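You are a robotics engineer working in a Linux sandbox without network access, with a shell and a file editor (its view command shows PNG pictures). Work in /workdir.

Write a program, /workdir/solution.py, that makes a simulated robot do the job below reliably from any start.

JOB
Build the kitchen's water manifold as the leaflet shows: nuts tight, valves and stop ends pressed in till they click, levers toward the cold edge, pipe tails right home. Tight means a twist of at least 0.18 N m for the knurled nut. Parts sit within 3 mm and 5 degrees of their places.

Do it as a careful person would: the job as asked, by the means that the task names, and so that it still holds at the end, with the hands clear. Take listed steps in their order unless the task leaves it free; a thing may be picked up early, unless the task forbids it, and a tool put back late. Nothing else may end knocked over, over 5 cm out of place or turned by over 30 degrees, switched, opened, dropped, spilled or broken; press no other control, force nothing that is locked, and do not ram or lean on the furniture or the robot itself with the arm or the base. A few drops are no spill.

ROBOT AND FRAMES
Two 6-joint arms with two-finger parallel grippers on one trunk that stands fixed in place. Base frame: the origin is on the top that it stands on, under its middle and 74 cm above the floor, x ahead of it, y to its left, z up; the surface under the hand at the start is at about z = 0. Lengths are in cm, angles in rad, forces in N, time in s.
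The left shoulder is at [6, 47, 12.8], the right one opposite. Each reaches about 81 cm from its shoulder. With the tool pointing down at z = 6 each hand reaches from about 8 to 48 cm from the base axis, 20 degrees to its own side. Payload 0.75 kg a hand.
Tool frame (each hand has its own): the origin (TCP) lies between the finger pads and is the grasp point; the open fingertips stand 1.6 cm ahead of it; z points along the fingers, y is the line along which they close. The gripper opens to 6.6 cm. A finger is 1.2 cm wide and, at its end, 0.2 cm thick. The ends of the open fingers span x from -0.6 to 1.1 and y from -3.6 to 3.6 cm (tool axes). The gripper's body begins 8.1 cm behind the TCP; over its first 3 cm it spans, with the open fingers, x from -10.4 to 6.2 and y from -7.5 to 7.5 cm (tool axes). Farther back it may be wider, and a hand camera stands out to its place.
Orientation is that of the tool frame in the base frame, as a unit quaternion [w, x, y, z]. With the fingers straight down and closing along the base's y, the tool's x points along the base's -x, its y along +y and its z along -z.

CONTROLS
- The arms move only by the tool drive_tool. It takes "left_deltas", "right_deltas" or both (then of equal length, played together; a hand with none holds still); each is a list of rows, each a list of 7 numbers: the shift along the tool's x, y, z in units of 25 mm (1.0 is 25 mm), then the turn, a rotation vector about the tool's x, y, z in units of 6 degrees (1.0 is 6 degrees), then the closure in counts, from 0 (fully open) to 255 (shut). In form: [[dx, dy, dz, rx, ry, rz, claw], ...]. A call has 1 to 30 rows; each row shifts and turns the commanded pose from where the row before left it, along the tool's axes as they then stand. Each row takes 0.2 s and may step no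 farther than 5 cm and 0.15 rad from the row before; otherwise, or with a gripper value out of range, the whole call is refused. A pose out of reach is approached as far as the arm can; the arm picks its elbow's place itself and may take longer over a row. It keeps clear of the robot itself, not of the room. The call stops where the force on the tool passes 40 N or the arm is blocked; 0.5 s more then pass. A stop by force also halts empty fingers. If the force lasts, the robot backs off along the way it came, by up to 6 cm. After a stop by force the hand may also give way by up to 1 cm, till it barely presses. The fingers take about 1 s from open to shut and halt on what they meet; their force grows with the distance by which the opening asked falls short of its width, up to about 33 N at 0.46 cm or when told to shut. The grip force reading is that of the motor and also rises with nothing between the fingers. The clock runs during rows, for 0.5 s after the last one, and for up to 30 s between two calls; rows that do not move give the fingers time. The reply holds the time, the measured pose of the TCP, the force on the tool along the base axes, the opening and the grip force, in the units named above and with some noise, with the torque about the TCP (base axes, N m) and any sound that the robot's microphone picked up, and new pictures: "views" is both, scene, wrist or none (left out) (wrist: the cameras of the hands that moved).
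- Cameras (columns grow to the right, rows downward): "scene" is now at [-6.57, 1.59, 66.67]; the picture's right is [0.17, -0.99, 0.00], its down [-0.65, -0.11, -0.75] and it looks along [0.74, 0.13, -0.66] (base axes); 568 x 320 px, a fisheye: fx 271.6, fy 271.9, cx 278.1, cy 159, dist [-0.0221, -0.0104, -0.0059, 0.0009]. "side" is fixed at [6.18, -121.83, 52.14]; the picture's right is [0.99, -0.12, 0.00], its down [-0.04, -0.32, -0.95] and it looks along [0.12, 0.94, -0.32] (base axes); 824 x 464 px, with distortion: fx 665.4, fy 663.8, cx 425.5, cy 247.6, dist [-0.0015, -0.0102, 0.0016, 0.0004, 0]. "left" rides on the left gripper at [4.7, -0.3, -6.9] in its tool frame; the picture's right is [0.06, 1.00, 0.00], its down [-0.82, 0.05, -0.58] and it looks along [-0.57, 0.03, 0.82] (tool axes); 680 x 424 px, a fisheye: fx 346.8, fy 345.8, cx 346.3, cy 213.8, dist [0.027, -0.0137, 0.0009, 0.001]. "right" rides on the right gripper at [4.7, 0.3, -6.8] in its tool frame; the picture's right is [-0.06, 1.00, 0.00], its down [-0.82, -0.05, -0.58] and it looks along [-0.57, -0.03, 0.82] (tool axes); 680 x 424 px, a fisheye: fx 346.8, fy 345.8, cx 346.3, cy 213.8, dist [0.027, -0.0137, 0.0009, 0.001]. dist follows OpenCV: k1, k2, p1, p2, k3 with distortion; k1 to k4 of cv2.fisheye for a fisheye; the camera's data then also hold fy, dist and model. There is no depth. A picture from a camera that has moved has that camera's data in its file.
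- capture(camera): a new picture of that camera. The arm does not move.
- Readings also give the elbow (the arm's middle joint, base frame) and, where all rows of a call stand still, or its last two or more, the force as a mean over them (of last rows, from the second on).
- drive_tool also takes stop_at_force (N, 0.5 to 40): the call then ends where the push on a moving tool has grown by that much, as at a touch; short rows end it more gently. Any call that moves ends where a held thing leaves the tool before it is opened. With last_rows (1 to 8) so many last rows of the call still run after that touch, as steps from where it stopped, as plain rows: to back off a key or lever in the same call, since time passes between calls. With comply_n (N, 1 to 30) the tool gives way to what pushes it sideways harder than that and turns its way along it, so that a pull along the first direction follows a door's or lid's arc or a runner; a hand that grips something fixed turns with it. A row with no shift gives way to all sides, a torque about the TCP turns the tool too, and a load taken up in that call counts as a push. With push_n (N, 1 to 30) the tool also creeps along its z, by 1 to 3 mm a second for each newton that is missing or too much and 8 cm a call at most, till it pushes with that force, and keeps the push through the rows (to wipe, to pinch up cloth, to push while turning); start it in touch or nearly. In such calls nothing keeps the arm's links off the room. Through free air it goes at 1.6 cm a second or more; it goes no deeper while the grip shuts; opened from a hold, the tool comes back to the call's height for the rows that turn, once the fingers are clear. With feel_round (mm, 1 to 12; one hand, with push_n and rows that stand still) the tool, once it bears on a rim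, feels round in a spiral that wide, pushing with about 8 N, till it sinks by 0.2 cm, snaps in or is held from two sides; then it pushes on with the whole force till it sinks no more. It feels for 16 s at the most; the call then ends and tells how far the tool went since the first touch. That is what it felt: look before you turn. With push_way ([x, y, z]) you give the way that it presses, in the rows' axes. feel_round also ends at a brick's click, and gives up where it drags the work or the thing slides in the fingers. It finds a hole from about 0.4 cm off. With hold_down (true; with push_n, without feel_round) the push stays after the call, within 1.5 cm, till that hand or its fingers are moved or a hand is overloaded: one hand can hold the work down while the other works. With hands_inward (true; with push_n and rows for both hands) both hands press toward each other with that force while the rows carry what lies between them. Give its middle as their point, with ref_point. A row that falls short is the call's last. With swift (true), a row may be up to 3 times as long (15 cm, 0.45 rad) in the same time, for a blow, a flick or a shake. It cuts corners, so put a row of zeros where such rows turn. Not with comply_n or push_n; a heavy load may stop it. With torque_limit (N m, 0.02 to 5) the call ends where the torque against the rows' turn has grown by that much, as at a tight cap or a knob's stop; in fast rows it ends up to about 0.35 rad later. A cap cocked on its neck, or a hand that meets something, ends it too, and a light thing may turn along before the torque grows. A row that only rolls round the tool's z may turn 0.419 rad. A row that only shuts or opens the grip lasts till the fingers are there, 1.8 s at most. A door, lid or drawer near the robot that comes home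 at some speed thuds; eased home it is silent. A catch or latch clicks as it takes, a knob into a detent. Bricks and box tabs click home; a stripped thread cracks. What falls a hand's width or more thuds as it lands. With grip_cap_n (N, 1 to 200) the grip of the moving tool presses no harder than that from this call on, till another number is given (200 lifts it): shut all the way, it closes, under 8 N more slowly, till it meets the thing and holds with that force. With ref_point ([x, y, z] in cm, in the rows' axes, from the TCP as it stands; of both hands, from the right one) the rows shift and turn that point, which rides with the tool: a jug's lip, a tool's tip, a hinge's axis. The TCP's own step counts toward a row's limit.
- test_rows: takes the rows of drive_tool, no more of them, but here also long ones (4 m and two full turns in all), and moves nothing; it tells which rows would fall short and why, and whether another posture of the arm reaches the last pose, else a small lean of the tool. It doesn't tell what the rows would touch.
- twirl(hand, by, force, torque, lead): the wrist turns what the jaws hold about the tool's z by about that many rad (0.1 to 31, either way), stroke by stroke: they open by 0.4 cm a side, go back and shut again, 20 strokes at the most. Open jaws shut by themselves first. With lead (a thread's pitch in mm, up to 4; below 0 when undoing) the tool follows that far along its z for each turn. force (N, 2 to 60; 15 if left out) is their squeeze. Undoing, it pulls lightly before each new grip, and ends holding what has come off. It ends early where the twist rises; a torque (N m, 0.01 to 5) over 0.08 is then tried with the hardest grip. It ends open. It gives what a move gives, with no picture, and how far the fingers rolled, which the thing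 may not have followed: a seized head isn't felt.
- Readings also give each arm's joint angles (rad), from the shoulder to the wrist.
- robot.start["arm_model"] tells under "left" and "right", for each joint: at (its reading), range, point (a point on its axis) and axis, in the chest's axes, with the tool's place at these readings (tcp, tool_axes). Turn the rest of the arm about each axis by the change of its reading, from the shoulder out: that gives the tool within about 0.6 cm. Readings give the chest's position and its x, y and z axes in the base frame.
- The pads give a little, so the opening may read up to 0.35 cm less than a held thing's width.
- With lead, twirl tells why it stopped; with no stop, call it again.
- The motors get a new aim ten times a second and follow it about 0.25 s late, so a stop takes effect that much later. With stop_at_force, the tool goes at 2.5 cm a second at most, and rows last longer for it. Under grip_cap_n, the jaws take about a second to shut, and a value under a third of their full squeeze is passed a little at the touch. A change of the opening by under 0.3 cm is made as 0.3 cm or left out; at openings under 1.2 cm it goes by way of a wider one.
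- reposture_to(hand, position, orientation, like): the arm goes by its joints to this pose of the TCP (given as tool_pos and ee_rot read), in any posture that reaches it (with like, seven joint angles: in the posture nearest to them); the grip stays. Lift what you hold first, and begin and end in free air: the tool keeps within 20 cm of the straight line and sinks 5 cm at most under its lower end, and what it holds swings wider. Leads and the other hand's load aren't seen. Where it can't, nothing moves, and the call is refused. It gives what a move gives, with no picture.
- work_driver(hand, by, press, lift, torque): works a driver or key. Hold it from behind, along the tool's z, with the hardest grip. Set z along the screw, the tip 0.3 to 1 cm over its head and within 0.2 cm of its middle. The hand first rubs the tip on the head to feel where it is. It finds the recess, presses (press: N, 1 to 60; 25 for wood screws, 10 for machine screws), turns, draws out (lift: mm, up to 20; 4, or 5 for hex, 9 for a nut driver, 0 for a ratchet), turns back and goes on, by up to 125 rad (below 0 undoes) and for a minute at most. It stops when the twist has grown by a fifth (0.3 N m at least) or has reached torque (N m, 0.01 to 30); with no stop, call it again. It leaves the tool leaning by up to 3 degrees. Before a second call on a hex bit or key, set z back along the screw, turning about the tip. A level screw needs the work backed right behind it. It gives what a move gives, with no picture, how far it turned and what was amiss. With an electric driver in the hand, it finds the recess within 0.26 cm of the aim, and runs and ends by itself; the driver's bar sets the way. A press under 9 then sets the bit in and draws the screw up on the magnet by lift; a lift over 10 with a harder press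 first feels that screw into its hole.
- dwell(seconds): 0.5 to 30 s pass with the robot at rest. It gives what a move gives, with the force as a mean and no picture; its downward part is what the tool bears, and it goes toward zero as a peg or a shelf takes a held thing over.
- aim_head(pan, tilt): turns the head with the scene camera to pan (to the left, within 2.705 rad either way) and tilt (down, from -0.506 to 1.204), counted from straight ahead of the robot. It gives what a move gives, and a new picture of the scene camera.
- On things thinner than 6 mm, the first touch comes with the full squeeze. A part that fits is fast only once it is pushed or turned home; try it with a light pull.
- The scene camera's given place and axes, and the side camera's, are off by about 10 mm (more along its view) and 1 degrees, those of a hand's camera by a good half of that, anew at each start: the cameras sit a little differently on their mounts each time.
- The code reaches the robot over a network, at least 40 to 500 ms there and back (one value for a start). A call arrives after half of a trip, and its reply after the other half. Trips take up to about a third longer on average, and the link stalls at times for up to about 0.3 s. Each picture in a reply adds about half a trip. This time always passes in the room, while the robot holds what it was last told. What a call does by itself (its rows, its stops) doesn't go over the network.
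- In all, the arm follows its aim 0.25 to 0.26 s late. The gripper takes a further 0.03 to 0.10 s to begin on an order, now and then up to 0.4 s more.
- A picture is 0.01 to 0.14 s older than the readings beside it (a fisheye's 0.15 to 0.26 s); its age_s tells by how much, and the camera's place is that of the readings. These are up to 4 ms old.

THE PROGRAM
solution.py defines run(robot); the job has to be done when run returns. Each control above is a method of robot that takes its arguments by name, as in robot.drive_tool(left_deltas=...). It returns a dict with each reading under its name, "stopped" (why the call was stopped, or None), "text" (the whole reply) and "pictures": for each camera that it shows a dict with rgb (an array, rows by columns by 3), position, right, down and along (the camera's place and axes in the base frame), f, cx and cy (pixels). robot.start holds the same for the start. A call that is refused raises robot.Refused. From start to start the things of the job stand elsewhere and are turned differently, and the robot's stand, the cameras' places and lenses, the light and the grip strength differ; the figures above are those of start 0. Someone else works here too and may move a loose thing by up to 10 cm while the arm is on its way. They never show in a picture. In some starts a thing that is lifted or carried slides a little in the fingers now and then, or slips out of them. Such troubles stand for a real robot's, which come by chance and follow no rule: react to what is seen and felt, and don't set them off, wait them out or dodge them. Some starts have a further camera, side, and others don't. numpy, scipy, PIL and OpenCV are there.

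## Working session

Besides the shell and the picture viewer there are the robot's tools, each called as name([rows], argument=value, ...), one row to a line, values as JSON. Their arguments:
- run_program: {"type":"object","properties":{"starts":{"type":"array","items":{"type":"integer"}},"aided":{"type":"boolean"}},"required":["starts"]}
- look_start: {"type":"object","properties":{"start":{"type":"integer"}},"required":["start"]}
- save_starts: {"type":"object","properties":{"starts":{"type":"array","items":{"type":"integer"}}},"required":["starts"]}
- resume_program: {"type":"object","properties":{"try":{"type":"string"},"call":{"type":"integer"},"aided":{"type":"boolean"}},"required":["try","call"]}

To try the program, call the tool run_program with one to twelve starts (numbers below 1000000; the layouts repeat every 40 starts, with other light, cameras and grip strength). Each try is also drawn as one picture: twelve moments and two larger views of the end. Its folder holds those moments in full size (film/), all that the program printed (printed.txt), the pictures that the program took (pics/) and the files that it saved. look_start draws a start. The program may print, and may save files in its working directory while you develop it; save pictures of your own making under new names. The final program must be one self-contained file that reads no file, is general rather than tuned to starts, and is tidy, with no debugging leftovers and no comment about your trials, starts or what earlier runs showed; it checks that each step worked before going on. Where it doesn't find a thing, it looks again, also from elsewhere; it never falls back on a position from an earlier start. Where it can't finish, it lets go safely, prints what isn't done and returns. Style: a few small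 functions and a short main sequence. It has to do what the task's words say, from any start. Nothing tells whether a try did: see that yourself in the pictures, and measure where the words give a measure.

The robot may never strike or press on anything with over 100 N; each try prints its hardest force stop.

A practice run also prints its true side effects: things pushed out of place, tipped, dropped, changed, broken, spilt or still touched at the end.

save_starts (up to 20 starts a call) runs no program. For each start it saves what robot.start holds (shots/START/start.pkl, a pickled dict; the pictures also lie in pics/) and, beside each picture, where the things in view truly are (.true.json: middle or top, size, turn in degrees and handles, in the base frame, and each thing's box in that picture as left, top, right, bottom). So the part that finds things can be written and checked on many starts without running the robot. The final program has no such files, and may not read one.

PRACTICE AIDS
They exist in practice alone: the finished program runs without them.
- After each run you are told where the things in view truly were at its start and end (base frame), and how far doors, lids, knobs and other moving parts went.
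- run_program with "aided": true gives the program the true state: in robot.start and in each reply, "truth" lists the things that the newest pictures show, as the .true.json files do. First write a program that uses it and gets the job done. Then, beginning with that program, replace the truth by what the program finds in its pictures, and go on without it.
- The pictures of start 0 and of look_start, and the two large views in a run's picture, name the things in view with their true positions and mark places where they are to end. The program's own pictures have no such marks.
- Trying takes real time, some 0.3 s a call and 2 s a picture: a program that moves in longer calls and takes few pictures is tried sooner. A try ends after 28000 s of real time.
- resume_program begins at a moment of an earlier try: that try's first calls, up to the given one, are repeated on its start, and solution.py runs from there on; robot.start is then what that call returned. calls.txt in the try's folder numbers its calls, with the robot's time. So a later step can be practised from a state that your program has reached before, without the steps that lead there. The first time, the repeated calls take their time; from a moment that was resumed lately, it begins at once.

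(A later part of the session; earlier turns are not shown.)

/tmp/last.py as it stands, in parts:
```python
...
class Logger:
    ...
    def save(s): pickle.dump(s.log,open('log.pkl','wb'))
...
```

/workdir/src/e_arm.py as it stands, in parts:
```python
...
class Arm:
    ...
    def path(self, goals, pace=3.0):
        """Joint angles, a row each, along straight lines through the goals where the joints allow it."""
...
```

```bash
cd /workdir; sed -n 1,140p solution.py
```

```text
"""Builds the water manifold of the leaflet. Lengths in cm, poses as 4 x 4 matrices in the base frame."""
from collections import namedtuple
from contextlib import suppress
from functools import cache, cached_property
from itertools import islice, product

import cv2
import numpy as np
from numpy.linalg import inv, norm
from scipy.spatial import ConvexHull
from scipy.spatial.transform import Rotation

DEG = np.pi / 180
UP = np.array([0.0, 0.0, 1.0])


class Mishap(Exception):
    """A step did not go as planned."""


# ---------------------------------------------------------------- poses

def turn(x=0.0, y=0.0, z=0.0):
    out = np.eye(4)
    out[:3, :3] = cv2.Rodrigues(np.array([x, y, z], float))[0]
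    return out


def shift(x=0.0, y=0.0, z=0.0):
    out = np.eye(4)
    out[:3, 3] = x, y, z
    return out


def step(six):
    """The pose given by a rotation vector and a shift."""
    return shift(*six[3:]) @ turn(*six[:3])


def gap(a, b):
    """The step that leads from pose a to pose b, in a's axes."""
    d = inv(a) @ b
    return np.r_[Rotation.from_matrix(d[:3, :3]).as_rotvec(), d[:3, 3]]


def apply(pose, points):
    return np.asarray(points, float) @ pose[:3, :3].T + pose[:3, 3]


def unit(v):
    return v / (norm(v, axis=-1, keepdims=True) + 1e-12)


def heading(v):
    return np.arctan2(v[1], v[0])


def turns(every, span=360):
    return np.arange(0, span, every) * DEG


def improve(misses, x, spread, slack):
    """One robust least-squares step for x, which is expected within spread of 0; also the data's certainty."""
    now = misses(x)
    slopes = np.array([misses(x + 1e-4 * nudge) - now for nudge in np.eye(len(x))]).T / 1e-4
    weights = 1 / (4 * (slack ** 2 + now ** 2))
    certainty = slopes.T @ (slopes * weights[:, None])
    return x - np.linalg.solve(certainty + np.diag(spread ** -2.0), slopes.T @ (now * weights) + x / spread ** 2), certainty


def hand_pose(point, azimuth, lean=0.0):
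    """A tool at the point with its fingers down, leaning so that they point toward the azimuth."""
    return shift(*point) @ turn(z=azimuth) @ turn(y=np.pi - lean)


# ---------------------------------------------------------------- shapes

COLOURS = {"red": (200, 45, 45), "blue": (45, 85, 170), "copper": (165, 75, 35), "brass": (190, 140, 30),
           "white": (200, 200, 200), "black": (45, 45, 45), "hole": (5, 5, 5), "wood": (200, 165, 115)}


class Solid:
    """A convex piece of a thing. Its outline is sought in the pictures unless it is not sharp."""

    def __init__(self, corners, colour=None, sharp=True):
        self.corners, self.colour, self.sharp = np.array(corners, float), colour, sharp and colour is not None
        self.faces = np.unique(ConvexHull(self.corners).equations.round(5), axis=0)
        self.middle = self.corners.mean(0)
        self.radius = norm(self.corners - self.middle, axis=1).max()

    def distance(self, points):
        return (points @ self.faces[:, :3].T + self.faces[:, 3]).max(-1)

    def entry(self, eye, rays):
        """How far each ray runs before it meets the solid."""
        near = np.flatnonzero(norm(np.cross(rays, self.middle - eye), axis=1) < self.radius)
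        slope = rays[near] @ self.faces[:, :3].T + 1e-12
        run = -(self.faces[:, :3] @ eye + self.faces[:, 3]) / slope
        enter, leave = np.where(slope < 0, run, 0).max(1), np.where(slope > 0, run, np.inf).min(1)
        out = np.full(len(rays), np.inf)
        out[near] = np.where(enter < leave, enter, np.inf)
        return out

    def outline(self, eye, spacing):
        """Points on the outline as seen from the eye, and the outward normals there."""
        look = unit(self.middle - eye)
        offsets = self.corners - eye
        if (offsets @ look).min() < 0.1:
            return np.zeros((0, 3)), np.zeros((0, 3))
        flat = offsets @ np.linalg.svd(look[None])[2][1:].T / (offsets @ look)[:, None]
        ring = cv2.convexHull(flat.astype(np.float32), returnPoints=False).ravel()
        first, second = self.corners[ring], self.corners[np.roll(ring, -1)]
        across = np.cross(unit(first - eye), unit(second - eye))
        run = np.r_[0, np.cumsum(norm(across, axis=1))]
        side, share = np.divmod(np.interp(np.arange(spacing / 2, run[-1], spacing), run, np.arange(len(run))), 1)
        side = side.astype(int)
        normals = unit(across * -np.sign(across @ look)[:, None])
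        return first[side] + share[:, None] * (second - first)[side], normals[side]


def block(xs, ys, zs, colour=None, sharp=True):
    return Solid([(x, y, z) for x in xs for y in ys for z in zs], colour, sharp)


def rod(radius, zs, colour=None, sharp=True, at=np.eye(4), sides=24):
    """A round solid, with one radius or with one for each height."""
    angles = np.arange(sides) * 2 * np.pi / sides
    return Solid(apply(at, [(r * np.cos(a), r * np.sin(a), z) for a in angles for r, z in np.broadcast(radius, zs)]),
                 colour, sharp)


class Thing:
    def __init__(self, name, solids, pose):
        self.name, self.solids, self.pose = name, solids, pose
        corners = np.vstack([solid.corners for solid in solids])
        self.low, self.high = corners.min(0), corners.max(0)

    def at(self, pose):
        return Thing(self.name, self.solids, pose)
```

```bash
cd /workdir; mkdir -p view17; python3 - <<'E'
from PIL import Image, ImageDraw
import glob, os, re
ds=sorted(glob.glob('runs/044_start*'))
def num(p): return int(os.path.basename(p).split('_')[0])
for k in range(2):
    sheet=Image.new('RGB',(680*3,424*2))
    for i,d in enumerate(ds[k*6:k*6+6]):
        ps=sorted([p for p in glob.glob(d+'/pics/*.png') if 'scene' not in p and 'side' not in p], key=num)
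        print(d, [os.path.basename(p) for p in ps[-4:]])
        im=Image.open(ps[-1]).convert('RGB')
        ImageDraw.Draw(im).text((5,5), d[-8:]+' '+os.path.basename(ps[-1]), fill=(255,255,0))
        sheet.paste(im,((i%3)*680,(i//3)*424))
    sheet.save(f'view17/last{k}.png')
E
```

```text
runs/044_start334 ['1020_right.png', '1022_right.png', '1039_right.png', '1047_right.png']
runs/044_start337 ['1090_right.png', '1092_right.png', '1101_right.png', '1111_right.png']
runs/044_start338 ['1035_right.png', '1037_right.png', '1055_right.png', '1060_right.png']
runs/044_start340 ['1061_right.png', '1064_right.png', '1077_right.png', '1087_right.png']
runs/044_start341 ['1090_right.png', '1093_right.png', '1108_right.png', '1116_right.png']
runs/044_start351 ['1223_right.png', '1226_right.png', '1233_right.png', '1242_right.png']
runs/044_start354 ['1101_right.png', '1103_right.png', '1120_right.png', '1129_right.png']
runs/044_start357 ['1169_right.png', '1171_right.png', '1181_right.png', '1187_right.png']
runs/044_start360 ['1189_right.png', '1191_right.png', '1205_right.png', '1214_right.png']
runs/044_start362 ['1297_left.png', '1299_left.png', '1309_left.png', '1318_left.png']
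runs/044_start369 ['1061_right.png', '1063_right.png', '1075_right.png', '1083_right.png']
runs/044_start371 ['1214_right.png', '1224_right.png', '1234_right.png', '1243_right.png']
```

View /workdir/view17/last0.png

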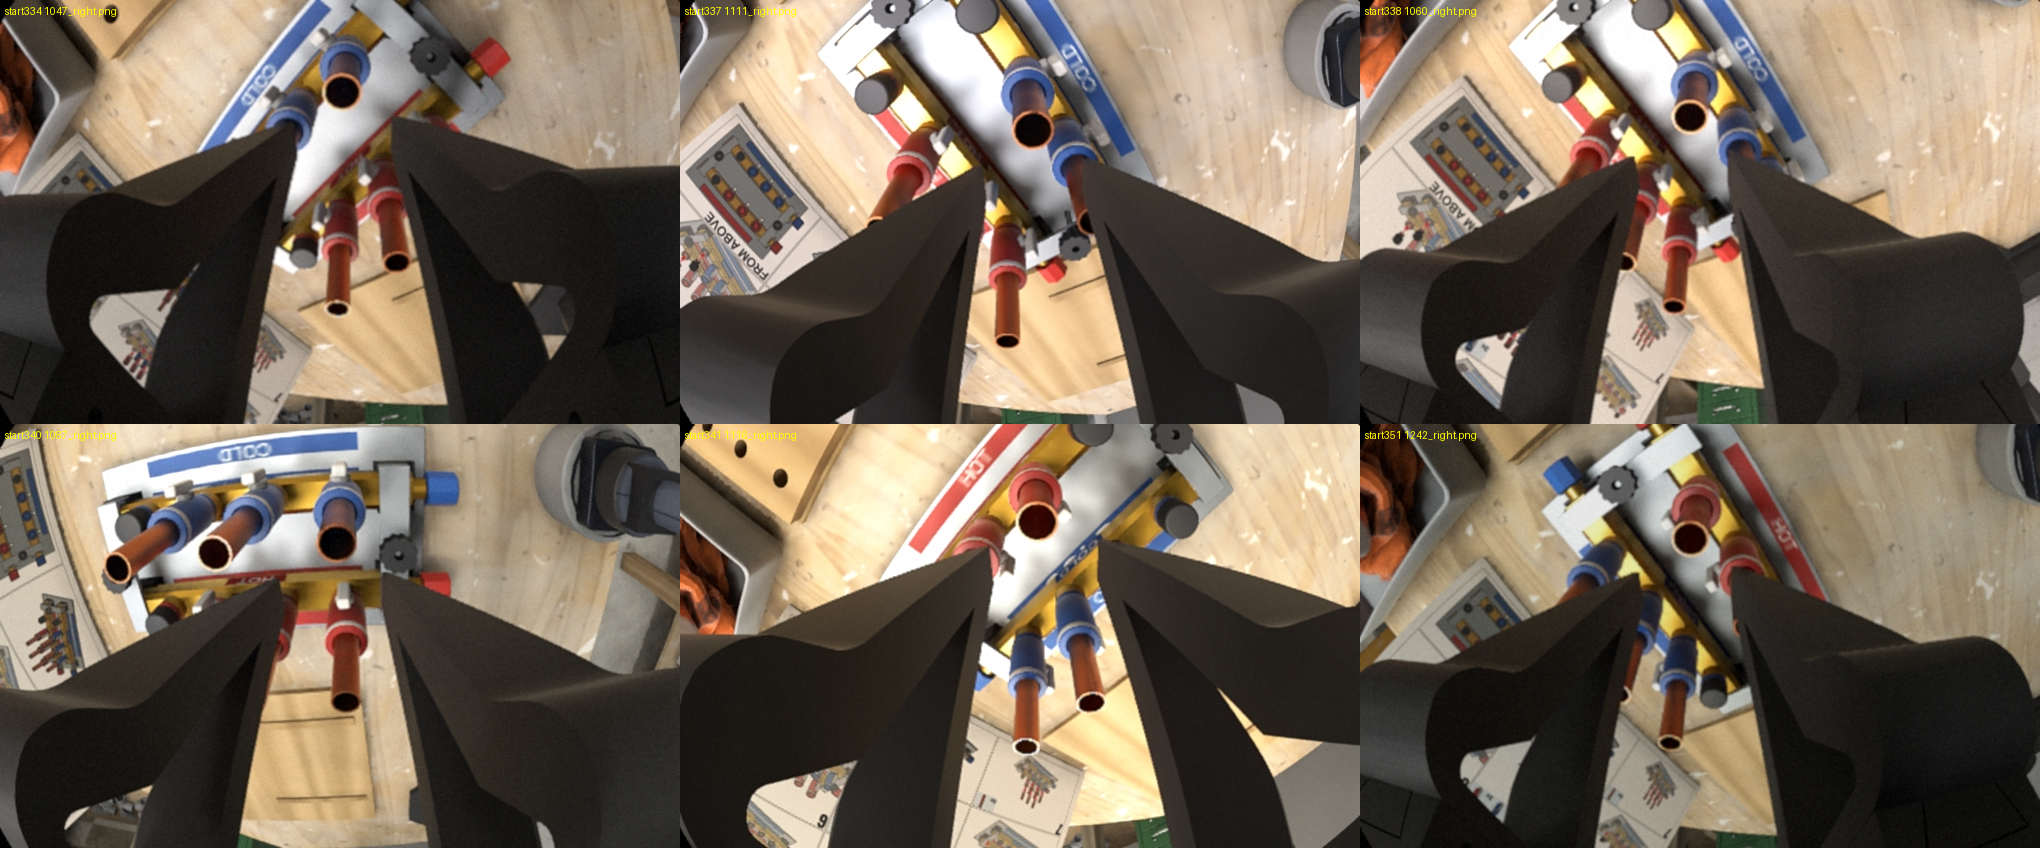

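View /workdir/view17/last1.png

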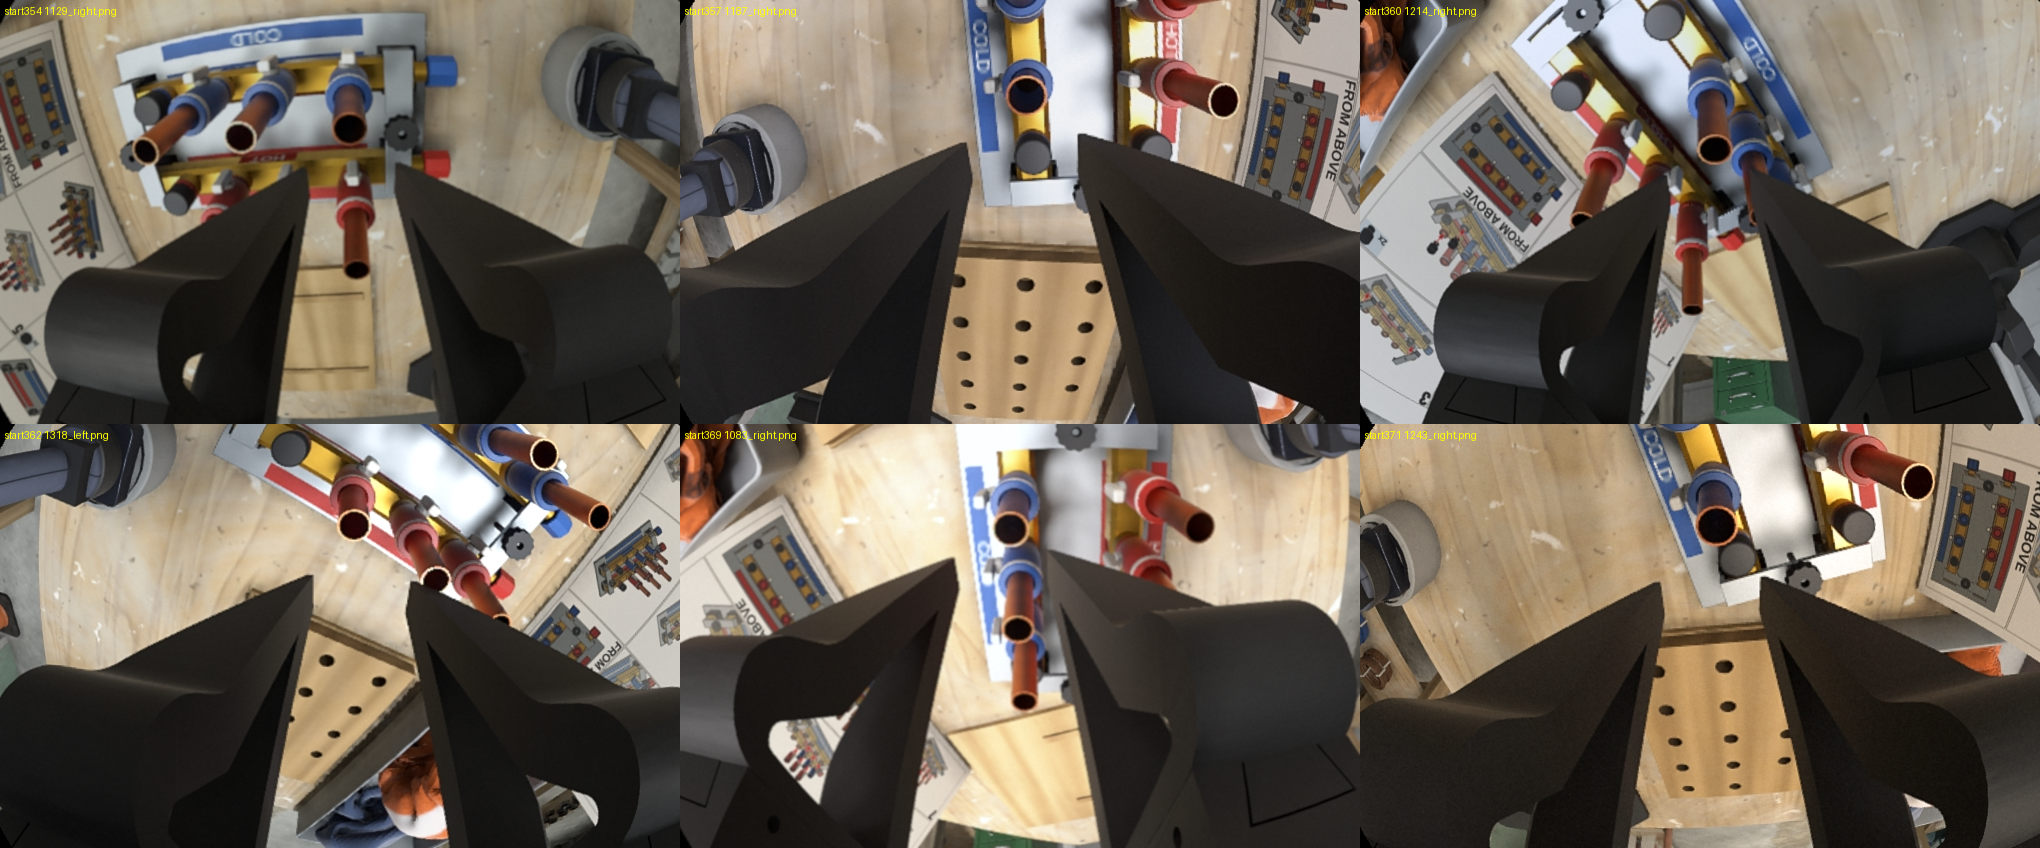

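run_program(starts=[403,404,405,406,407,408,410,412,413,415,416,419])

```text
start 403: the program ran to its end; ended at 1985 s after 1027 calls; force stops 0; side effects: none; picture: runs/045_start403/film.png
truly, at the start (base frame, cm): manifold wall plate middle [33.4, 3.8, 2.7], turned -86.0 degrees; hot manifold middle [32.5, 35.1, 3.4], turned -90.0 degrees; cold manifold middle [25.7, 35.1, 3.4], turned -90.0 degrees; pipe tail middle [31.5, -32.9, 4.3], turned 180.0 degrees; pipe tail middle [31.5, -38.3, 4.3], turned 180.0 degrees; pipe tail middle [37.9, -16.7, 4.3], turned 180.0 degrees; pipe tail middle [37.9, -22.1, 4.3], turned 180.0 degrees; pipe tail middle [37.9, -27.5, 4.3], turned 180.0 degrees; pipe tail middle [37.9, -32.9, 4.3], turned 180.0 degrees; bridge clamp middle [39.5, 41.1, 1.5], turned -90.0 degrees; bridge clamp middle [46.2, 42.1, 1.5], turned -112.0 degrees; red stem valve middle [24.5, -16.7, 4.2], turned -90.0 degrees; red stem valve middle [24.5, -22.1, 4.2], turned -90.0 degrees; red stem valve middle [24.5, -27.5, 4.2], turned -90.0 degrees; stop end middle [25.1, -32.9, 2.7], turned 180.0 degrees; blue stem valve middle [22.8, -47.3, 1.1], turned -92.0 degrees
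truly, at the end (base frame, cm): manifold wall plate middle [33.4, 3.8, 2.7], turned -86.0 degrees; hot manifold middle [37.3, 5.7, 3.6], turned -86.0 degrees; cold manifold middle [29.4, 5.1, 3.5], turned -86.0 degrees; pipe tail middle [29.6, 1.1, 11.8], turned 59.0 degrees; pipe tail middle [37.6, 1.6, 11.8], turned 69.0 degrees; pipe tail middle [29.0, 10.6, 11.8], turned -90.0 degrees; pipe tail middle [37.2, 6.4, 11.8], turned -118.0 degrees; pipe tail middle [29.3, 5.9, 11.8], turned 15.0 degrees; pipe tail middle [36.9, 11.1, 11.8], turned 171.0 degrees; bridge clamp middle [34.1, -7.0, 3.8], turned -176.0 degrees; bridge clamp middle [32.7, 14.5, 3.8], turned -176.0 degrees; red stem valve middle [36.7, 6.4, 7.3], turned -86.0 degrees; red stem valve middle [36.4, 11.1, 7.3], turned -87.0 degrees; red stem valve middle [37.1, 1.6, 7.3], turned -86.0 degrees; stop end middle [30.0, -3.7, 5.8], turned -162.0 degrees; blue stem valve middle [29.1, 1.0, 7.3], turned -86.0 degrees
The manifold is built.

start 404: the program ran to its end; ended at 3298 s after 1487 calls; force stops 0; side effects: none; picture: runs/045_start404/film.png
truly, at the start (base frame, cm): manifold wall plate middle [20.1, -1.0, 2.7], turned -1.0 degrees; hot manifold middle [27.2, 40.1, 3.3], turned 82.0 degrees; cold manifold middle [21.1, 37.4, 3.4], turned -88.0 degrees; pipe tail middle [26.5, -32.9, 4.3], turned 180.0 degrees; pipe tail middle [26.5, -38.3, 4.3], turned 180.0 degrees; pipe tail middle [32.9, -16.7, 4.3], turned 180.0 degrees; pipe tail middle [32.9, -22.1, 4.3], turned 180.0 degrees; pipe tail middle [32.9, -27.5, 4.3], turned 180.0 degrees; pipe tail middle [32.9, -32.9, 4.3], turned 180.0 degrees; bridge clamp middle [34.5, 41.1, 1.5], turned -90.0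 degrees; bridge clamp middle [42.1, 46.4, 1.1], turned -93.0 degrees; red stem valve middle [19.5, -16.7, 4.2], turned -90.0 degrees; red stem valve middle [19.5, -22.1, 4.2], turned -90.0 degrees; red stem valve middle [19.5, -27.5, 4.2], turned -90.0 degrees; stop end middle [20.1, -32.9, 2.7], turned 180.0 degrees; blue stem valve middle [19.6, -43.4, 1.1], turned 60.0 degrees
truly, at the end (base frame, cm): manifold wall plate middle [20.1, -0.8, 2.7], turned -1.0 degrees; hot manifold middle [18.5, 3.2, 3.6], turned -1.0 degrees; cold manifold middle [18.4, -4.8, 3.6], turned -1.0 degrees; pipe tail middle [12.9, -4.7, 11.8], turned -140.0 degrees; pipe tail middle [13.0, 3.3, 11.8], turned -118.0 degrees; pipe tail middle [17.8, 3.2, 11.8], turned -155.0 degrees; pipe tail middle [22.5, -4.9, 11.8], turned -149.0 degrees; pipe tail middle [22.6, 3.1, 11.8], turned -141.0 degrees; pipe tail middle [17.7, -4.8, 11.8], turned -142.0 degrees; bridge clamp middle [30.9, -1.0, 3.8], turned -91.0 degrees; bridge clamp middle [9.2, -0.7, 3.8], turned 90.0 degrees; red stem valve middle [13.0, 2.7, 7.3], turned -1.0 degrees; red stem valve middle [17.8, 2.6, 7.3], turned -1.0 degrees; red stem valve middle [22.6, 2.5, 7.3], turned 1.0 degrees; stop end middle [27.3, -4.9, 5.8], turned 168.0 degrees; blue stem valve middle [12.9, -5.2, 7.3], turned 1.0 degrees
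Trying again: the fingers missed the clamp
Trying again: the left arm does not get to its place
Trying again: the blue valve slipped out of the fingers
The manifold is built.

start 405: the program ran to its end; ended at 1962 s after 1013 calls; force stops 0; side effects: none; picture: runs/045_start405/film.png
truly, at the start (base frame, cm): manifold wall plate middle [22.9, 4.5, 2.7], turned -19.0 degrees; hot manifold middle [32.2, 34.5, 3.4], turned 91.0 degrees; cold manifold middle [24.8, 40.7, 3.3], turned -82.0 degrees; pipe tail middle [31.5, -32.9, 4.3], turned 180.0 degrees; pipe tail middle [31.5, -38.3, 4.3], turned 180.0 degrees; pipe tail middle [37.9, -16.7, 4.3], turned 180.0 degrees; pipe tail middle [37.9, -22.1, 4.3], turned 180.0 degrees; pipe tail middle [37.9, -27.5, 4.3], turned 180.0 degrees; pipe tail middle [37.9, -32.9, 4.3], turned 180.0 degrees; bridge clamp middle [39.5, 41.1, 1.5], turned -90.0 degrees; bridge clamp middle [44.9, 41.1, 1.5], turned -90.0 degrees; red stem valve middle [24.5, -16.7, 4.2], turned -90.0 degrees; red stem valve middle [24.5, -22.1, 4.2], turned -90.0 degrees; red stem valve middle [24.5, -27.5, 4.2], turned -90.0 degrees; stop end middle [25.1, -32.9, 2.7], turned 180.0 degrees; blue stem valve middle [26.2, -44.2, 1.4], turned 79.0 degrees
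truly, at the end (base frame, cm): manifold wall plate middle [22.9, 4.6, 2.7], turned -19.0 degrees; hot manifold middle [22.8, 8.9, 3.6], turned -19.0 degrees; cold manifold middle [20.1, 1.3, 3.5], turned -19.0 degrees; pipe tail middle [19.5, 1.6, 11.8], turned -122.0 degrees; pipe tail middle [23.9, 0.0, 11.8], turned -120.0 degrees; pipe tail middle [26.6, 7.6, 11.8], turned -165.0 degrees; pipe tail middle [22.0, 9.0, 11.8], turned -142.0 degrees; pipe tail middle [14.9, 3.1, 11.8], turned -121.0 degrees; pipe tail middle [17.5, 10.7, 11.8], turned -159.0 degrees; bridge clamp middle [33.2, 1.0, 3.8], turned -109.0 degrees; bridge clamp middle [12.8, 8.2, 3.8], turned -109.0 degrees; red stem valve middle [17.4, 10.2, 7.3], turned -19.0 degrees; red stem valve middle [26.4, 7.0, 7.3], turned -19.0 degrees; red stem valve middle [21.9, 8.6, 7.3], turned -20.0 degrees; stop end middle [28.5, -1.6, 5.8], turned 161.0 degrees; blue stem valve middle [23.8, -0.5, 7.3], turned -19.0 degrees
Trying again: the pipe does not go in
The manifold is built.

start 406: the program ran to its end; ended at 2019 s after 1048 calls; force stops 0; side effects: none; picture: runs/045_start406/film.png
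truly, at the start (base frame, cm): manifold wall plate middle [28.6, 7.0, 2.7], turned 7.0 degrees; hot manifold middle [32.5, 35.1, 3.4], turned -90.0 degrees; cold manifold middle [25.7, 35.1, 3.4], turned -90.0 degrees; pipe tail middle [31.5, -32.9, 4.3], turned 180.0 degrees; pipe tail middle [31.5, -38.3, 4.3], turned 180.0 degrees; pipe tail middle [37.9, -16.7, 4.3], turned 180.0 degrees; pipe tail middle [37.9, -22.1, 4.3], turned 180.0 degrees; pipe tail middle [37.9, -27.5, 4.3], turned 180.0 degrees; pipe tail middle [37.9, -32.9, 4.3], turned 180.0 degrees; bridge clamp middle [39.5, 41.1, 1.5], turned -90.0 degrees; bridge clamp middle [47.2, 49.4, 0.7], turned 113.0 degrees; red stem valve middle [24.5, -16.7, 4.2], turned -90.0 degrees; red stem valve middle [24.5, -22.1, 4.2], turned -90.0 degrees; red stem valve middle [24.5, -27.5, 4.2], turned -90.0 degrees; stop end middle [25.1, -32.9, 2.7], turned 180.0 degrees; blue stem valve middle [21.9, -45.4, 1.1], turned -94.0 degrees
truly, at the end (base frame, cm): manifold wall plate middle [28.6, 7.0, 2.7], turned 7.0 degrees; hot manifold middle [26.5, 10.7, 3.5], turned 7.0 degrees; cold manifold middle [27.5, 2.9, 3.5], turned 7.0 degrees; pipe tail middle [22.0, 2.2, 11.8], turned -157.0 degrees; pipe tail middle [31.5, 3.4, 11.8], turned 66.0 degrees; pipe tail middle [26.8, 2.8, 11.8], turned 5.0 degrees; pipe tail middle [30.4, 11.0, 11.9], turned -126.0 degrees; pipe tail middle [21.0, 10.0, 11.8], turned -130.0 degrees; pipe tail middle [25.7, 10.6, 11.8], turned -88.0 degrees; bridge clamp middle [17.8, 5.6, 3.8], turned -82.0 degrees; bridge clamp middle [39.4, 8.4, 3.8], turned 97.0 degrees; red stem valve middle [30.6, 10.6, 7.4], turned 8.0 degrees; red stem valve middle [25.8, 10.1,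 7.3], turned 8.0 degrees; red stem valve middle [21.1, 9.5, 7.3], turned 8.0 degrees; stop end middle [35.3, 11.9, 5.8], turned 178.0 degrees; blue stem valve middle [22.1, 1.6, 7.3], turned 5.0 degrees
The manifold is built.

start 407: the program ran to its end; ended at 2314 s after 1165 calls; force stops 0; side effects: none; picture: runs/045_start407/film.png
truly, at the start (base frame, cm): manifold wall plate middle [29.8, 13.3, 2.7], turned -6.0 degrees; hot manifold middle [32.5, 40.1, 3.4], turned -90.0 degrees; cold manifold middle [25.7, 40.1, 3.4], turned -90.0 degrees; pipe tail middle [31.1, -27.8, 4.3], turned 178.0 degrees; pipe tail middle [30.9, -33.2, 4.3], turned 178.0 degrees; pipe tail middle [38.0, -11.8, 4.3], turned 178.0 degrees; pipe tail middle [37.8, -17.2, 4.3], turned 178.0 degrees; pipe tail middle [37.7, -22.6, 4.3], turned 178.0 degrees; pipe tail middle [37.5, -28.0, 4.3], turned 178.0 degrees; bridge clamp middle [39.5, 46.1, 1.5], turned -90.0 degrees; bridge clamp middle [47.8, 50.3, 1.1], turned 147.0 degrees; red stem valve middle [24.7, -11.4, 4.2], turned -92.0 degrees; red stem valve middle [24.5, -16.8, 4.2], turned -92.0 degrees; red stem valve middle [24.3, -22.2, 4.2], turned -92.0 degrees; stop end middle [24.7, -27.6, 2.7], turned 178.0 degrees; blue stem valve middle [27.4, -38.0, 1.1], turned 84.0 degrees
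truly, at the end (base frame, cm): manifold wall plate middle [29.7, 13.4, 2.7], turned -6.0 degrees; hot manifold middle [28.6, 17.5, 3.5], turned -6.0 degrees; cold manifold middle [27.7, 9.6, 3.5], turned -7.0 degrees; pipe tail middle [31.6, 9.0, 11.8], turned 167.0 degrees; pipe tail middle [23.0, 17.9, 11.8], turned 88.0 degrees; pipe tail middle [32.5, 17.2, 11.8], turned 172.0 degrees; pipe tail middle [27.8, 17.6, 11.8], turned 156.0 degrees; pipe tail middle [22.1, 10.1, 11.8], turned -143.0 degrees; pipe tail middle [26.9, 9.5, 11.8], turned -142.0 degrees; bridge clamp middle [18.9, 14.7, 3.8], turned -96.0 degrees; bridge clamp middle [40.5, 12.1, 3.8], turned 84.0 degrees; red stem valve middle [32.5, 16.6, 7.3], turned -8.0 degrees; red stem valve middle [23.0, 17.5, 7.3], turned -4.0 degrees; red stem valve middle [27.8, 17.1, 7.3], turned -7.0 degrees; stop end middle [37.4, 16.6, 5.8], turned -109.0 degrees; blue stem valve middle [22.1, 9.6, 7.3], turned -8.0 degrees
The manifold is built.

start 408: the program ran to its end; ended at 2046 s after 1118 calls; force stops 2, the hardest at 40 N; side effects: none; picture: runs/045_start408/film.png
truly, at the start (base frame, cm): manifold wall plate middle [27.0, 8.0, 2.7], turned -90.0 degrees; hot manifold middle [27.5, 40.1, 3.4], turned -90.0 degrees; cold manifold middle [20.7, 40.1, 3.4], turned -90.0 degrees; pipe tail middle [26.5, -27.9, 4.3], turned 180.0 degrees; pipe tail middle [26.5, -33.3, 4.3], turned 180.0 degrees; pipe tail middle [32.9, -11.7, 4.3], turned 180.0 degrees; pipe tail middle [32.9, -17.1, 4.3], turned 180.0 degrees; pipe tail middle [32.9, -22.5, 4.3], turned 180.0 degrees; pipe tail middle [32.9, -27.9, 4.3], turned 180.0 degrees; bridge clamp middle [33.2, 44.5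, 1.5], turned -75.0 degrees; bridge clamp middle [42.1, 54.9, 0.7], turned 127.0 degrees; red stem valve middle [15.1, -3.0, 1.1], turned -176.0 degrees; red stem valve middle [19.5, -17.1, 4.2], turned -90.0 degrees; red stem valve middle [19.5, -22.5, 4.2], turned -90.0 degrees; stop end middle [20.1, -27.9, 2.7], turned 180.0 degrees; blue stem valve middle [18.8, -38.0, 1.3], turned 90.0 degrees
truly, at the end (base frame, cm): manifold wall plate middle [27.0, 8.0, 2.7], turned -90.0 degrees; hot manifold middle [31.0, 9.6, 3.5], turned -90.0 degrees; cold manifold middle [23.0, 9.6, 3.5], turned -90.0 degrees; pipe tail middle [22.9, 10.2, 11.8], turned -165.0 degrees; pipe tail middle [23.0, 5.5, 11.8], turned -180.0 degrees; pipe tail middle [30.9, 15.2, 11.8], turned -164.0 degrees; pipe tail middle [30.9, 5.5, 11.8], turned -175.0 degrees; pipe tail middle [23.0, 15.2, 11.8], turned 8.0 degrees; pipe tail middle [30.9, 10.1, 11.8], turned 159.0 degrees; bridge clamp middle [26.9, -2.8, 3.8], turned 0.0 degrees; bridge clamp middle [27.0, 18.8, 3.8], turned 180.0 degrees; red stem valve middle [30.4, 15.2, 7.3], turned -90.0 degrees; red stem valve middle [30.4, 5.5, 7.3], turned -90.0 degrees; red stem valve middle [30.4, 10.2, 7.3], turned -88.0 degrees; stop end middle [30.9, 0.7, 5.8], turned -166.0 degrees; blue stem valve middle [22.4, 5.5, 7.3], turned -90.0 degrees
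The manifold is built.

start 410: the program ran to its end; ended at 2008 s after 976 calls; force stops 0; side effects: none; picture: runs/045_start410/film.png
truly, at the start (base frame, cm): manifold wall plate middle [28.4, -1.7, 2.7], turned -96.0 degrees; hot manifold middle [33.3, 32.1, 3.4], turned -78.0 degrees; cold manifold middle [25.7, 30.2, 3.4], turned -90.0 degrees; pipe tail middle [31.3, -37.4, 4.3], turned 179.0 degrees; pipe tail middle [31.2, -42.8, 4.3], turned 179.0 degrees; pipe tail middle [38.0, -21.2, 4.3], turned 179.0 degrees; pipe tail middle [37.9, -26.6, 4.3], turned 179.0 degrees; pipe tail middle [37.8, -32.0, 4.3], turned 179.0 degrees; pipe tail middle [37.7, -37.4, 4.3], turned 179.0 degrees; bridge clamp middle [45.6, 45.1, 1.1], turned 8.0 degrees; bridge clamp middle [44.9, 36.1, 1.5], turned -90.0 degrees; red stem valve middle [24.6, -21.1, 4.2], turned -91.0 degrees; red stem valve middle [24.5, -26.5, 4.2], turned -91.0 degrees; red stem valve middle [24.4, -31.9, 4.2], turned -91.0 degrees; stop end middle [24.9, -37.3, 2.7], turned 179.0 degrees; blue stem valve middle [19.2, -45.9, 1.4], turned -161.0 degrees
truly, at the end (base frame, cm): manifold wall plate middle [28.4, -1.7, 2.7], turned -96.0 degrees; hot manifold middle [32.6, -0.5, 3.5], turned -96.0 degrees; cold manifold middle [24.6, 0.4, 3.5], turned -96.0 degrees; pipe tail middle [24.7, 1.1, 11.8], turned -126.0 degrees; pipe tail middle [32.6, 0.3, 11.8], turned 76.0 degrees; pipe tail middle [24.2, -3.7, 11.8], turned -150.0 degrees; pipe tail middle [32.1, -4.5, 11.8], turned -155.0 degrees; pipe tail middle [25.2, 5.8, 11.8], turned 78.0 degrees; pipe tail middle [33.1, 5.0, 11.8], turned -157.0 degrees; bridge clamp middle [27.3, -12.4, 3.8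], turned 174.0 degrees; bridge clamp middle [29.4, 9.1, 3.8], turned -6.0 degrees; red stem valve middle [31.6, -4.5, 7.3], turned -96.0 degrees; red stem valve middle [32.5, 5.1, 7.3], turned -96.0 degrees; red stem valve middle [32.1, 0.3, 7.3], turned -95.0 degrees; stop end middle [23.8, -8.5, 5.8], turned -131.0 degrees; blue stem valve middle [23.7, -3.6, 7.3], turned -94.0 degrees
The manifold is built.

start 412: the program ran to its end; ended at 2390 s after 1063 calls; force stops 0; side effects: none; picture: runs/045_start412/film.png
truly, at the start (base frame, cm): manifold wall plate middle [26.1, 7.4, 2.7], turned 12.0 degrees; hot manifold middle [27.5, 40.1, 3.4], turned -90.0 degrees; cold manifold middle [20.7, 40.1, 3.4], turned -90.0 degrees; pipe tail middle [26.5, -27.9, 4.3], turned 180.0 degrees; pipe tail middle [26.5, -33.3, 4.3], turned 180.0 degrees; pipe tail middle [32.9, -11.7, 4.3], turned 180.0 degrees; pipe tail middle [32.9, -17.1, 4.3], turned 180.0 degrees; pipe tail middle [32.9, -22.5, 4.3], turned 180.0 degrees; pipe tail middle [32.9, -27.9, 4.3], turned 180.0 degrees; bridge clamp middle [34.5, 46.1, 1.5], turned -90.0 degrees; bridge clamp middle [42.8, 42.8, 1.1], turned -40.0 degrees; red stem valve middle [19.5, -11.7, 4.2], turned -90.0 degrees; red stem valve middle [19.5, -17.1, 4.2], turned -90.0 degrees; red stem valve middle [19.5, -22.5, 4.2], turned -90.0 degrees; stop end middle [20.1, -27.9, 2.7], turned 180.0 degrees; blue stem valve middle [22.7, -38.6, 1.1], turned 80.0 degrees
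truly, at the end (base frame, cm): manifold wall plate middle [26.1, 7.4, 2.7], turned 12.0 degrees; hot manifold middle [23.7, 11.0, 3.6], turned 12.0 degrees; cold manifold middle [25.4, 3.2, 3.5], turned 12.0 degrees; pipe tail middle [29.3, 4.0, 11.8], turned -144.0 degrees; pipe tail middle [18.3, 9.8, 11.8], turned -90.0 degrees; pipe tail middle [27.6, 11.9, 11.8], turned 173.0 degrees; pipe tail middle [20.0, 2.0, 11.8], turned -145.0 degrees; pipe tail middle [24.6, 3.0, 11.8], turned 100.0 degrees; pipe tail middle [23.0, 10.7, 11.8], turned -173.0 degrees; bridge clamp middle [36.7, 9.7, 3.8], turned -78.0 degrees; bridge clamp middle [15.6, 5.2, 3.8], turned -78.0 degrees; red stem valve middle [27.8, 11.3, 7.3], turned 11.0 degrees; red stem valve middle [23.1, 10.2, 7.3], turned 13.0 degrees; red stem valve middle [18.4, 9.3, 7.3], turned 12.0 degrees; stop end middle [34.0, 5.0, 5.8], turned 71.0 degrees; blue stem valve middle [20.0, 1.5, 7.3], turned 13.0 degrees
The manifold is built.

start 413: the program ran to its end; ended at 1984 s after 1055 calls; force stops 0; side effects: none; picture: runs/045_start413/film.png
truly, at the start (base frame, cm): manifold wall plate middle [30.4, 8.7, 2.7], turned -101.0 degrees; hot manifold middle [27.5, 40.2, 3.4], turned -90.0 degrees; cold manifold middle [18.1, 39.5, 3.4], turned -95.0 degrees; pipe tail middle [26.5, -27.9, 4.3], turned -180.0 degrees; pipe tail middle [26.5, -33.3, 4.3], turned -180.0 degrees; pipe tail middle [32.9, -11.7, 4.3], turned -180.0 degrees; pipe tail middle [32.9, -17.1, 4.3], turned -180.0 degrees; pipe tail middle [32.9, -22.5, 4.3], turned -180.0 degrees; pipe tail middle [32.9, -27.9, 4.3], turned -180.0 degrees; bridge clamp middle [34.7, 38.6, 1.5], turned -104.0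 degrees; bridge clamp middle [41.1, 52.8, 1.1], turned -123.0 degrees; red stem valve middle [19.5, -11.7, 4.2], turned -90.0 degrees; red stem valve middle [19.5, -17.1, 4.2], turned -90.0 degrees; red stem valve middle [19.5, -22.5, 4.2], turned -90.0 degrees; stop end middle [20.1, -27.9, 2.7], turned -180.0 degrees; blue stem valve middle [22.7, -41.1, 1.1], turned 86.0 degrees
truly, at the end (base frame, cm): manifold wall plate middle [30.4, 8.7, 2.7], turned -101.0 degrees; hot manifold middle [34.6, 9.5, 3.5], turned -100.0 degrees; cold manifold middle [26.8, 11.0, 3.5], turned -100.0 degrees; pipe tail middle [26.8, 11.4, 11.8], turned 140.0 degrees; pipe tail middle [34.7, 10.2, 11.8], turned -40.0 degrees; pipe tail middle [35.6, 15.0, 11.8], turned -179.0 degrees; pipe tail middle [27.7, 16.3, 11.8], turned -100.0 degrees; pipe tail middle [33.8, 5.3, 11.8], turned -14.0 degrees; pipe tail middle [26.0, 7.0, 11.8], turned 61.0 degrees; bridge clamp middle [32.3, 19.3, 3.8], turned -11.0 degrees; bridge clamp middle [28.4, -2.0, 3.8], turned 169.0 degrees; red stem valve middle [35.1, 15.1, 7.3], turned -101.0 degrees; red stem valve middle [34.2, 10.3, 7.3], turned -100.0 degrees; red stem valve middle [33.3, 5.5, 7.3], turned -101.0 degrees; stop end middle [25.2, 2.2, 5.8], turned -161.0 degrees; blue stem valve middle [25.5, 7.1, 7.3], turned -100.0 degrees
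The manifold is built.

start 415: the program ran to its end; ended at 2392 s after 1131 calls; force stops 0; side effects: none; picture: runs/045_start415/film.png
truly, at the start (base frame, cm): manifold wall plate middle [26.4, 7.5, 2.7], turned -94.0 degrees; hot manifold middle [27.5, 40.1, 3.4], turned -90.0 degrees; cold manifold middle [20.7, 40.1, 3.4], turned -90.0 degrees; pipe tail middle [26.5, -27.9, 4.3], turned 180.0 degrees; pipe tail middle [26.5, -33.3, 4.3], turned 180.0 degrees; pipe tail middle [32.9, -11.7, 4.3], turned 180.0 degrees; pipe tail middle [32.9, -17.1, 4.3], turned 180.0 degrees; pipe tail middle [32.9, -22.5, 4.3], turned 180.0 degrees; pipe tail middle [32.9, -27.9, 4.3], turned 180.0 degrees; bridge clamp middle [32.3, 37.8, 1.5], turned -81.0 degrees; bridge clamp middle [42.1, 49.2, 1.1], turned -54.0 degrees; red stem valve middle [19.5, -11.7, 4.2], turned -90.0 degrees; red stem valve middle [19.5, -17.1, 4.2], turned -90.0 degrees; red stem valve middle [19.5, -22.5, 4.2], turned -90.0 degrees; stop end middle [20.1, -27.9, 2.7], turned 180.0 degrees; blue stem valve middle [20.0, -41.4, 1.1], turned 151.0 degrees
truly, at the end (base frame, cm): manifold wall plate middle [26.4, 7.5, 2.7], turned -94.0 degrees; hot manifold middle [30.5, 8.8, 3.5], turned -93.0 degrees; cold manifold middle [22.5, 9.3, 3.6], turned -93.0 degrees; pipe tail middle [22.5, 9.9, 11.8], turned -52.0 degrees; pipe tail middle [30.6, 9.5, 11.8], turned -16.0 degrees; pipe tail middle [30.8, 14.4, 11.8], turned -152.0 degrees; pipe tail middle [22.8, 14.8, 11.8], turned -119.0 degrees; pipe tail middle [22.3, 5.2, 11.8], turned 47.0 degrees; pipe tail middle [30.3, 4.8, 11.8], turned 42.0 degrees; bridge clamp middle [27.0, 18.3, 3.8], turned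 -4.0 degrees; bridge clamp middle [25.7, -3.4, 3.8], turned -4.0 degrees; red stem valve middle [30.3, 14.4, 7.3], turned -94.0 degrees; red stem valve middle [30.0, 9.6, 7.3], turned -94.0 degrees; red stem valve middle [29.7, 4.8, 7.3], turned -94.0 degrees; stop end middle [30.0, 0.0, 5.8], turned -169.0 degrees; blue stem valve middle [21.7, 5.3, 7.3], turned -94.0 degrees
Trying again: the hot manifold has slid in the fingers
Trying again: the cold manifold slipped out of the fingers
Trying again: the left arm met something
The manifold is built.

start 416: the program ran to its end; ended at 2018 s after 1014 calls; force stops 0; side effects: none; picture: runs/045_start416/film.png
truly, at the start (base frame, cm): manifold wall plate middle [29.1, 0.2, 2.7], turned 164.0 degrees; hot manifold middle [32.5, 35.1, 3.4], turned -90.0 degrees; cold manifold middle [23.8, 38.1, 3.3], turned -105.0 degrees; pipe tail middle [31.5, -32.9, 4.3], turned 180.0 degrees; pipe tail middle [31.5, -38.3, 4.3], turned 180.0 degrees; pipe tail middle [37.9, -16.7, 4.3], turned 180.0 degrees; pipe tail middle [37.9, -22.1, 4.3], turned 180.0 degrees; pipe tail middle [37.9, -27.5, 4.3], turned 180.0 degrees; pipe tail middle [37.9, -32.9, 4.3], turned 180.0 degrees; bridge clamp middle [39.5, 41.1, 1.5], turned -90.0 degrees; bridge clamp middle [44.9, 41.1, 1.5], turned -90.0 degrees; red stem valve middle [24.5, -16.7, 4.2], turned -90.0 degrees; red stem valve middle [24.5, -22.1, 4.2], turned -90.0 degrees; red stem valve middle [24.5, -27.5, 4.2], turned -90.0 degrees; stop end middle [25.1, -32.9, 2.7], turned 180.0 degrees; blue stem valve middle [19.8, -46.9, 1.1], turned -136.0 degrees
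truly, at the end (base frame, cm): manifold wall plate middle [29.0, 0.1, 2.7], turned 163.0 degrees; hot manifold middle [29.4, -4.1, 3.5], turned 163.0 degrees; cold manifold middle [31.7, 3.5, 3.6], turned 163.0 degrees; pipe tail middle [27.8, 4.7, 11.8], turned -136.0 degrees; pipe tail middle [34.7, -5.7, 11.8], turned -138.0 degrees; pipe tail middle [37.0, 2.0, 11.8], turned 37.0 degrees; pipe tail middle [25.5, -3.0, 11.8], turned -143.0 degrees; pipe tail middle [30.1, -4.4, 11.8], turned -153.0 degrees; pipe tail middle [32.4, 3.3, 11.8], turned -157.0 degrees; bridge clamp middle [39.4, -3.0, 3.8], turned -107.0 degrees; bridge clamp middle [18.6, 3.3, 3.8], turned -107.0 degrees; red stem valve middle [34.9, -5.2, 7.3], turned 163.0 degrees; red stem valve middle [30.3, -3.8, 7.3], turned 163.0 degrees; red stem valve middle [25.7, -2.4, 7.3], turned 164.0 degrees; stop end middle [20.9, -1.6, 5.8], turned -90.0 degrees; blue stem valve middle [28.0, 5.2, 7.3], turned 163.0 degrees
The manifold is built.

start 419: the program ran to its end; ended at 2032 s after 1062 calls; force stops 1, the hardest at 40 N; side effects: none; picture: runs/045_start419/film.png
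truly, at the start (base frame, cm): manifold wall plate middle [29.1, 3.0, 2.7], turned -18.0 degrees; hot manifold middle [32.5, 35.1, 3.4], turned -90.0 degrees; cold manifold middle [24.7, 39.3, 3.3], turned 86.0 degrees; pipe tail middle [31.2, -32.3, 4.3], turned 177.0 degrees; pipe tail middle [30.9, -37.7, 4.3], turned 177.0 degrees; pipe tail middle [38.4, -16.4, 4.3], turned 177.0 degrees; pipe tail middle [38.1, -21.8, 4.3], turned 177.0 degrees; pipe tail middle [37.8, -27.2, 4.3], turned 177.0 degrees; pipe tail middle [37.5, -32.6, 4.3], turned 177.0 degrees; bridge clamp middle [39.4, 45.4, 1.1], turned -90.0 degrees; bridge clamp middle [42.0, 36.2, 1.5], turned -179.0 degrees; red stem valve middle [25.1, -15.7, 4.2], turned -93.0 degrees; red stem valve middle [24.8, -21.1, 4.2], turned -93.0 degrees; red stem valve middle [24.5, -26.5, 4.2], turned -93.0 degrees; stop end middle [24.8, -31.9, 2.7], turned 177.0 degrees; blue stem valve middle [17.5, -35.7, 1.1], turned 134.0 degrees
truly, at the end (base frame, cm): manifold wall plate middle [27.5, 5.0, 2.7], turned -11.0 degrees; hot manifold middle [26.6, 9.2, 3.5], turned -10.0 degrees; cold manifold middle [25.2, 1.3, 3.6], turned -10.0 degrees; pipe tail middle [24.4, 1.5, 11.8], turned -150.0 degrees; pipe tail middle [19.8, 2.4, 11.8], turned -113.0 degrees; pipe tail middle [25.8, 9.3, 11.8], turned -176.0 degrees; pipe tail middle [29.2, 0.6, 11.8], turned 58.0 degrees; pipe tail middle [21.1, 10.1, 11.8], turned -135.0 degrees; pipe tail middle [30.5, 8.3, 11.8], turned -170.0 degrees; bridge clamp middle [16.9, 6.9, 3.8], turned 80.0 degrees; bridge clamp middle [38.1, 3.1, 3.8], turned 80.0 degrees; red stem valve middle [30.4, 7.9, 7.3], turned -11.0 degrees; red stem valve middle [25.7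, 8.8, 7.3], turned -10.0 degrees; red stem valve middle [21.0, 9.7, 7.3], turned -13.0 degrees; stop end middle [33.9, -0.3, 5.8], turned 133.0 degrees; blue stem valve middle [19.7, 1.8, 7.3], turned -10.0 degrees
The manifold is built.
```

```bash
cd /workdir; python3 - <<'E'
from PIL import Image, ImageDraw
import glob, os, re
ds=sorted(glob.glob('runs/045_start*'))
def num(p): return int(os.path.basename(p).split('_')[0])
for k in range(2):
    sheet=Image.new('RGB',(680*3,424*2))
    for i,d in enumerate(ds[k*6:k*6+6]):
        ps=sorted([p for p in glob.glob(d+'/pics/*.png') if 'scene' not in p and 'side' not in p], key=num)
        im=Image.open(ps[-1]).convert('RGB')
        ImageDraw.Draw(im).text((5,5), d[-8:]+' '+os.path.basename(ps[-1]), fill=(255,255,0))
        sheet.paste(im,((i%3)*680,(i//3)*424))
    sheet.save(f'view17/last45_{k}.png')
E
for s in 404 408 415 419; do echo == $s; grep -n -i -E "stop|block|thud|crack" runs/045_start$s/calls.txt | head -8 | cut -c1-250; done; head -3 runs/045_start415/calls.txt | cut -c1-300; grep -n "met something" solution.py
```

```text
== 404
== 408
== 415
== 419
1 0.8 s reposture_to
2 5.2 s drive_tool
3 6.1 s reposture_to
661:            raise Mishap(f"the {self.side} arm met something")
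677:                    raise Mishap(f"the {self.side} arm met something")
```

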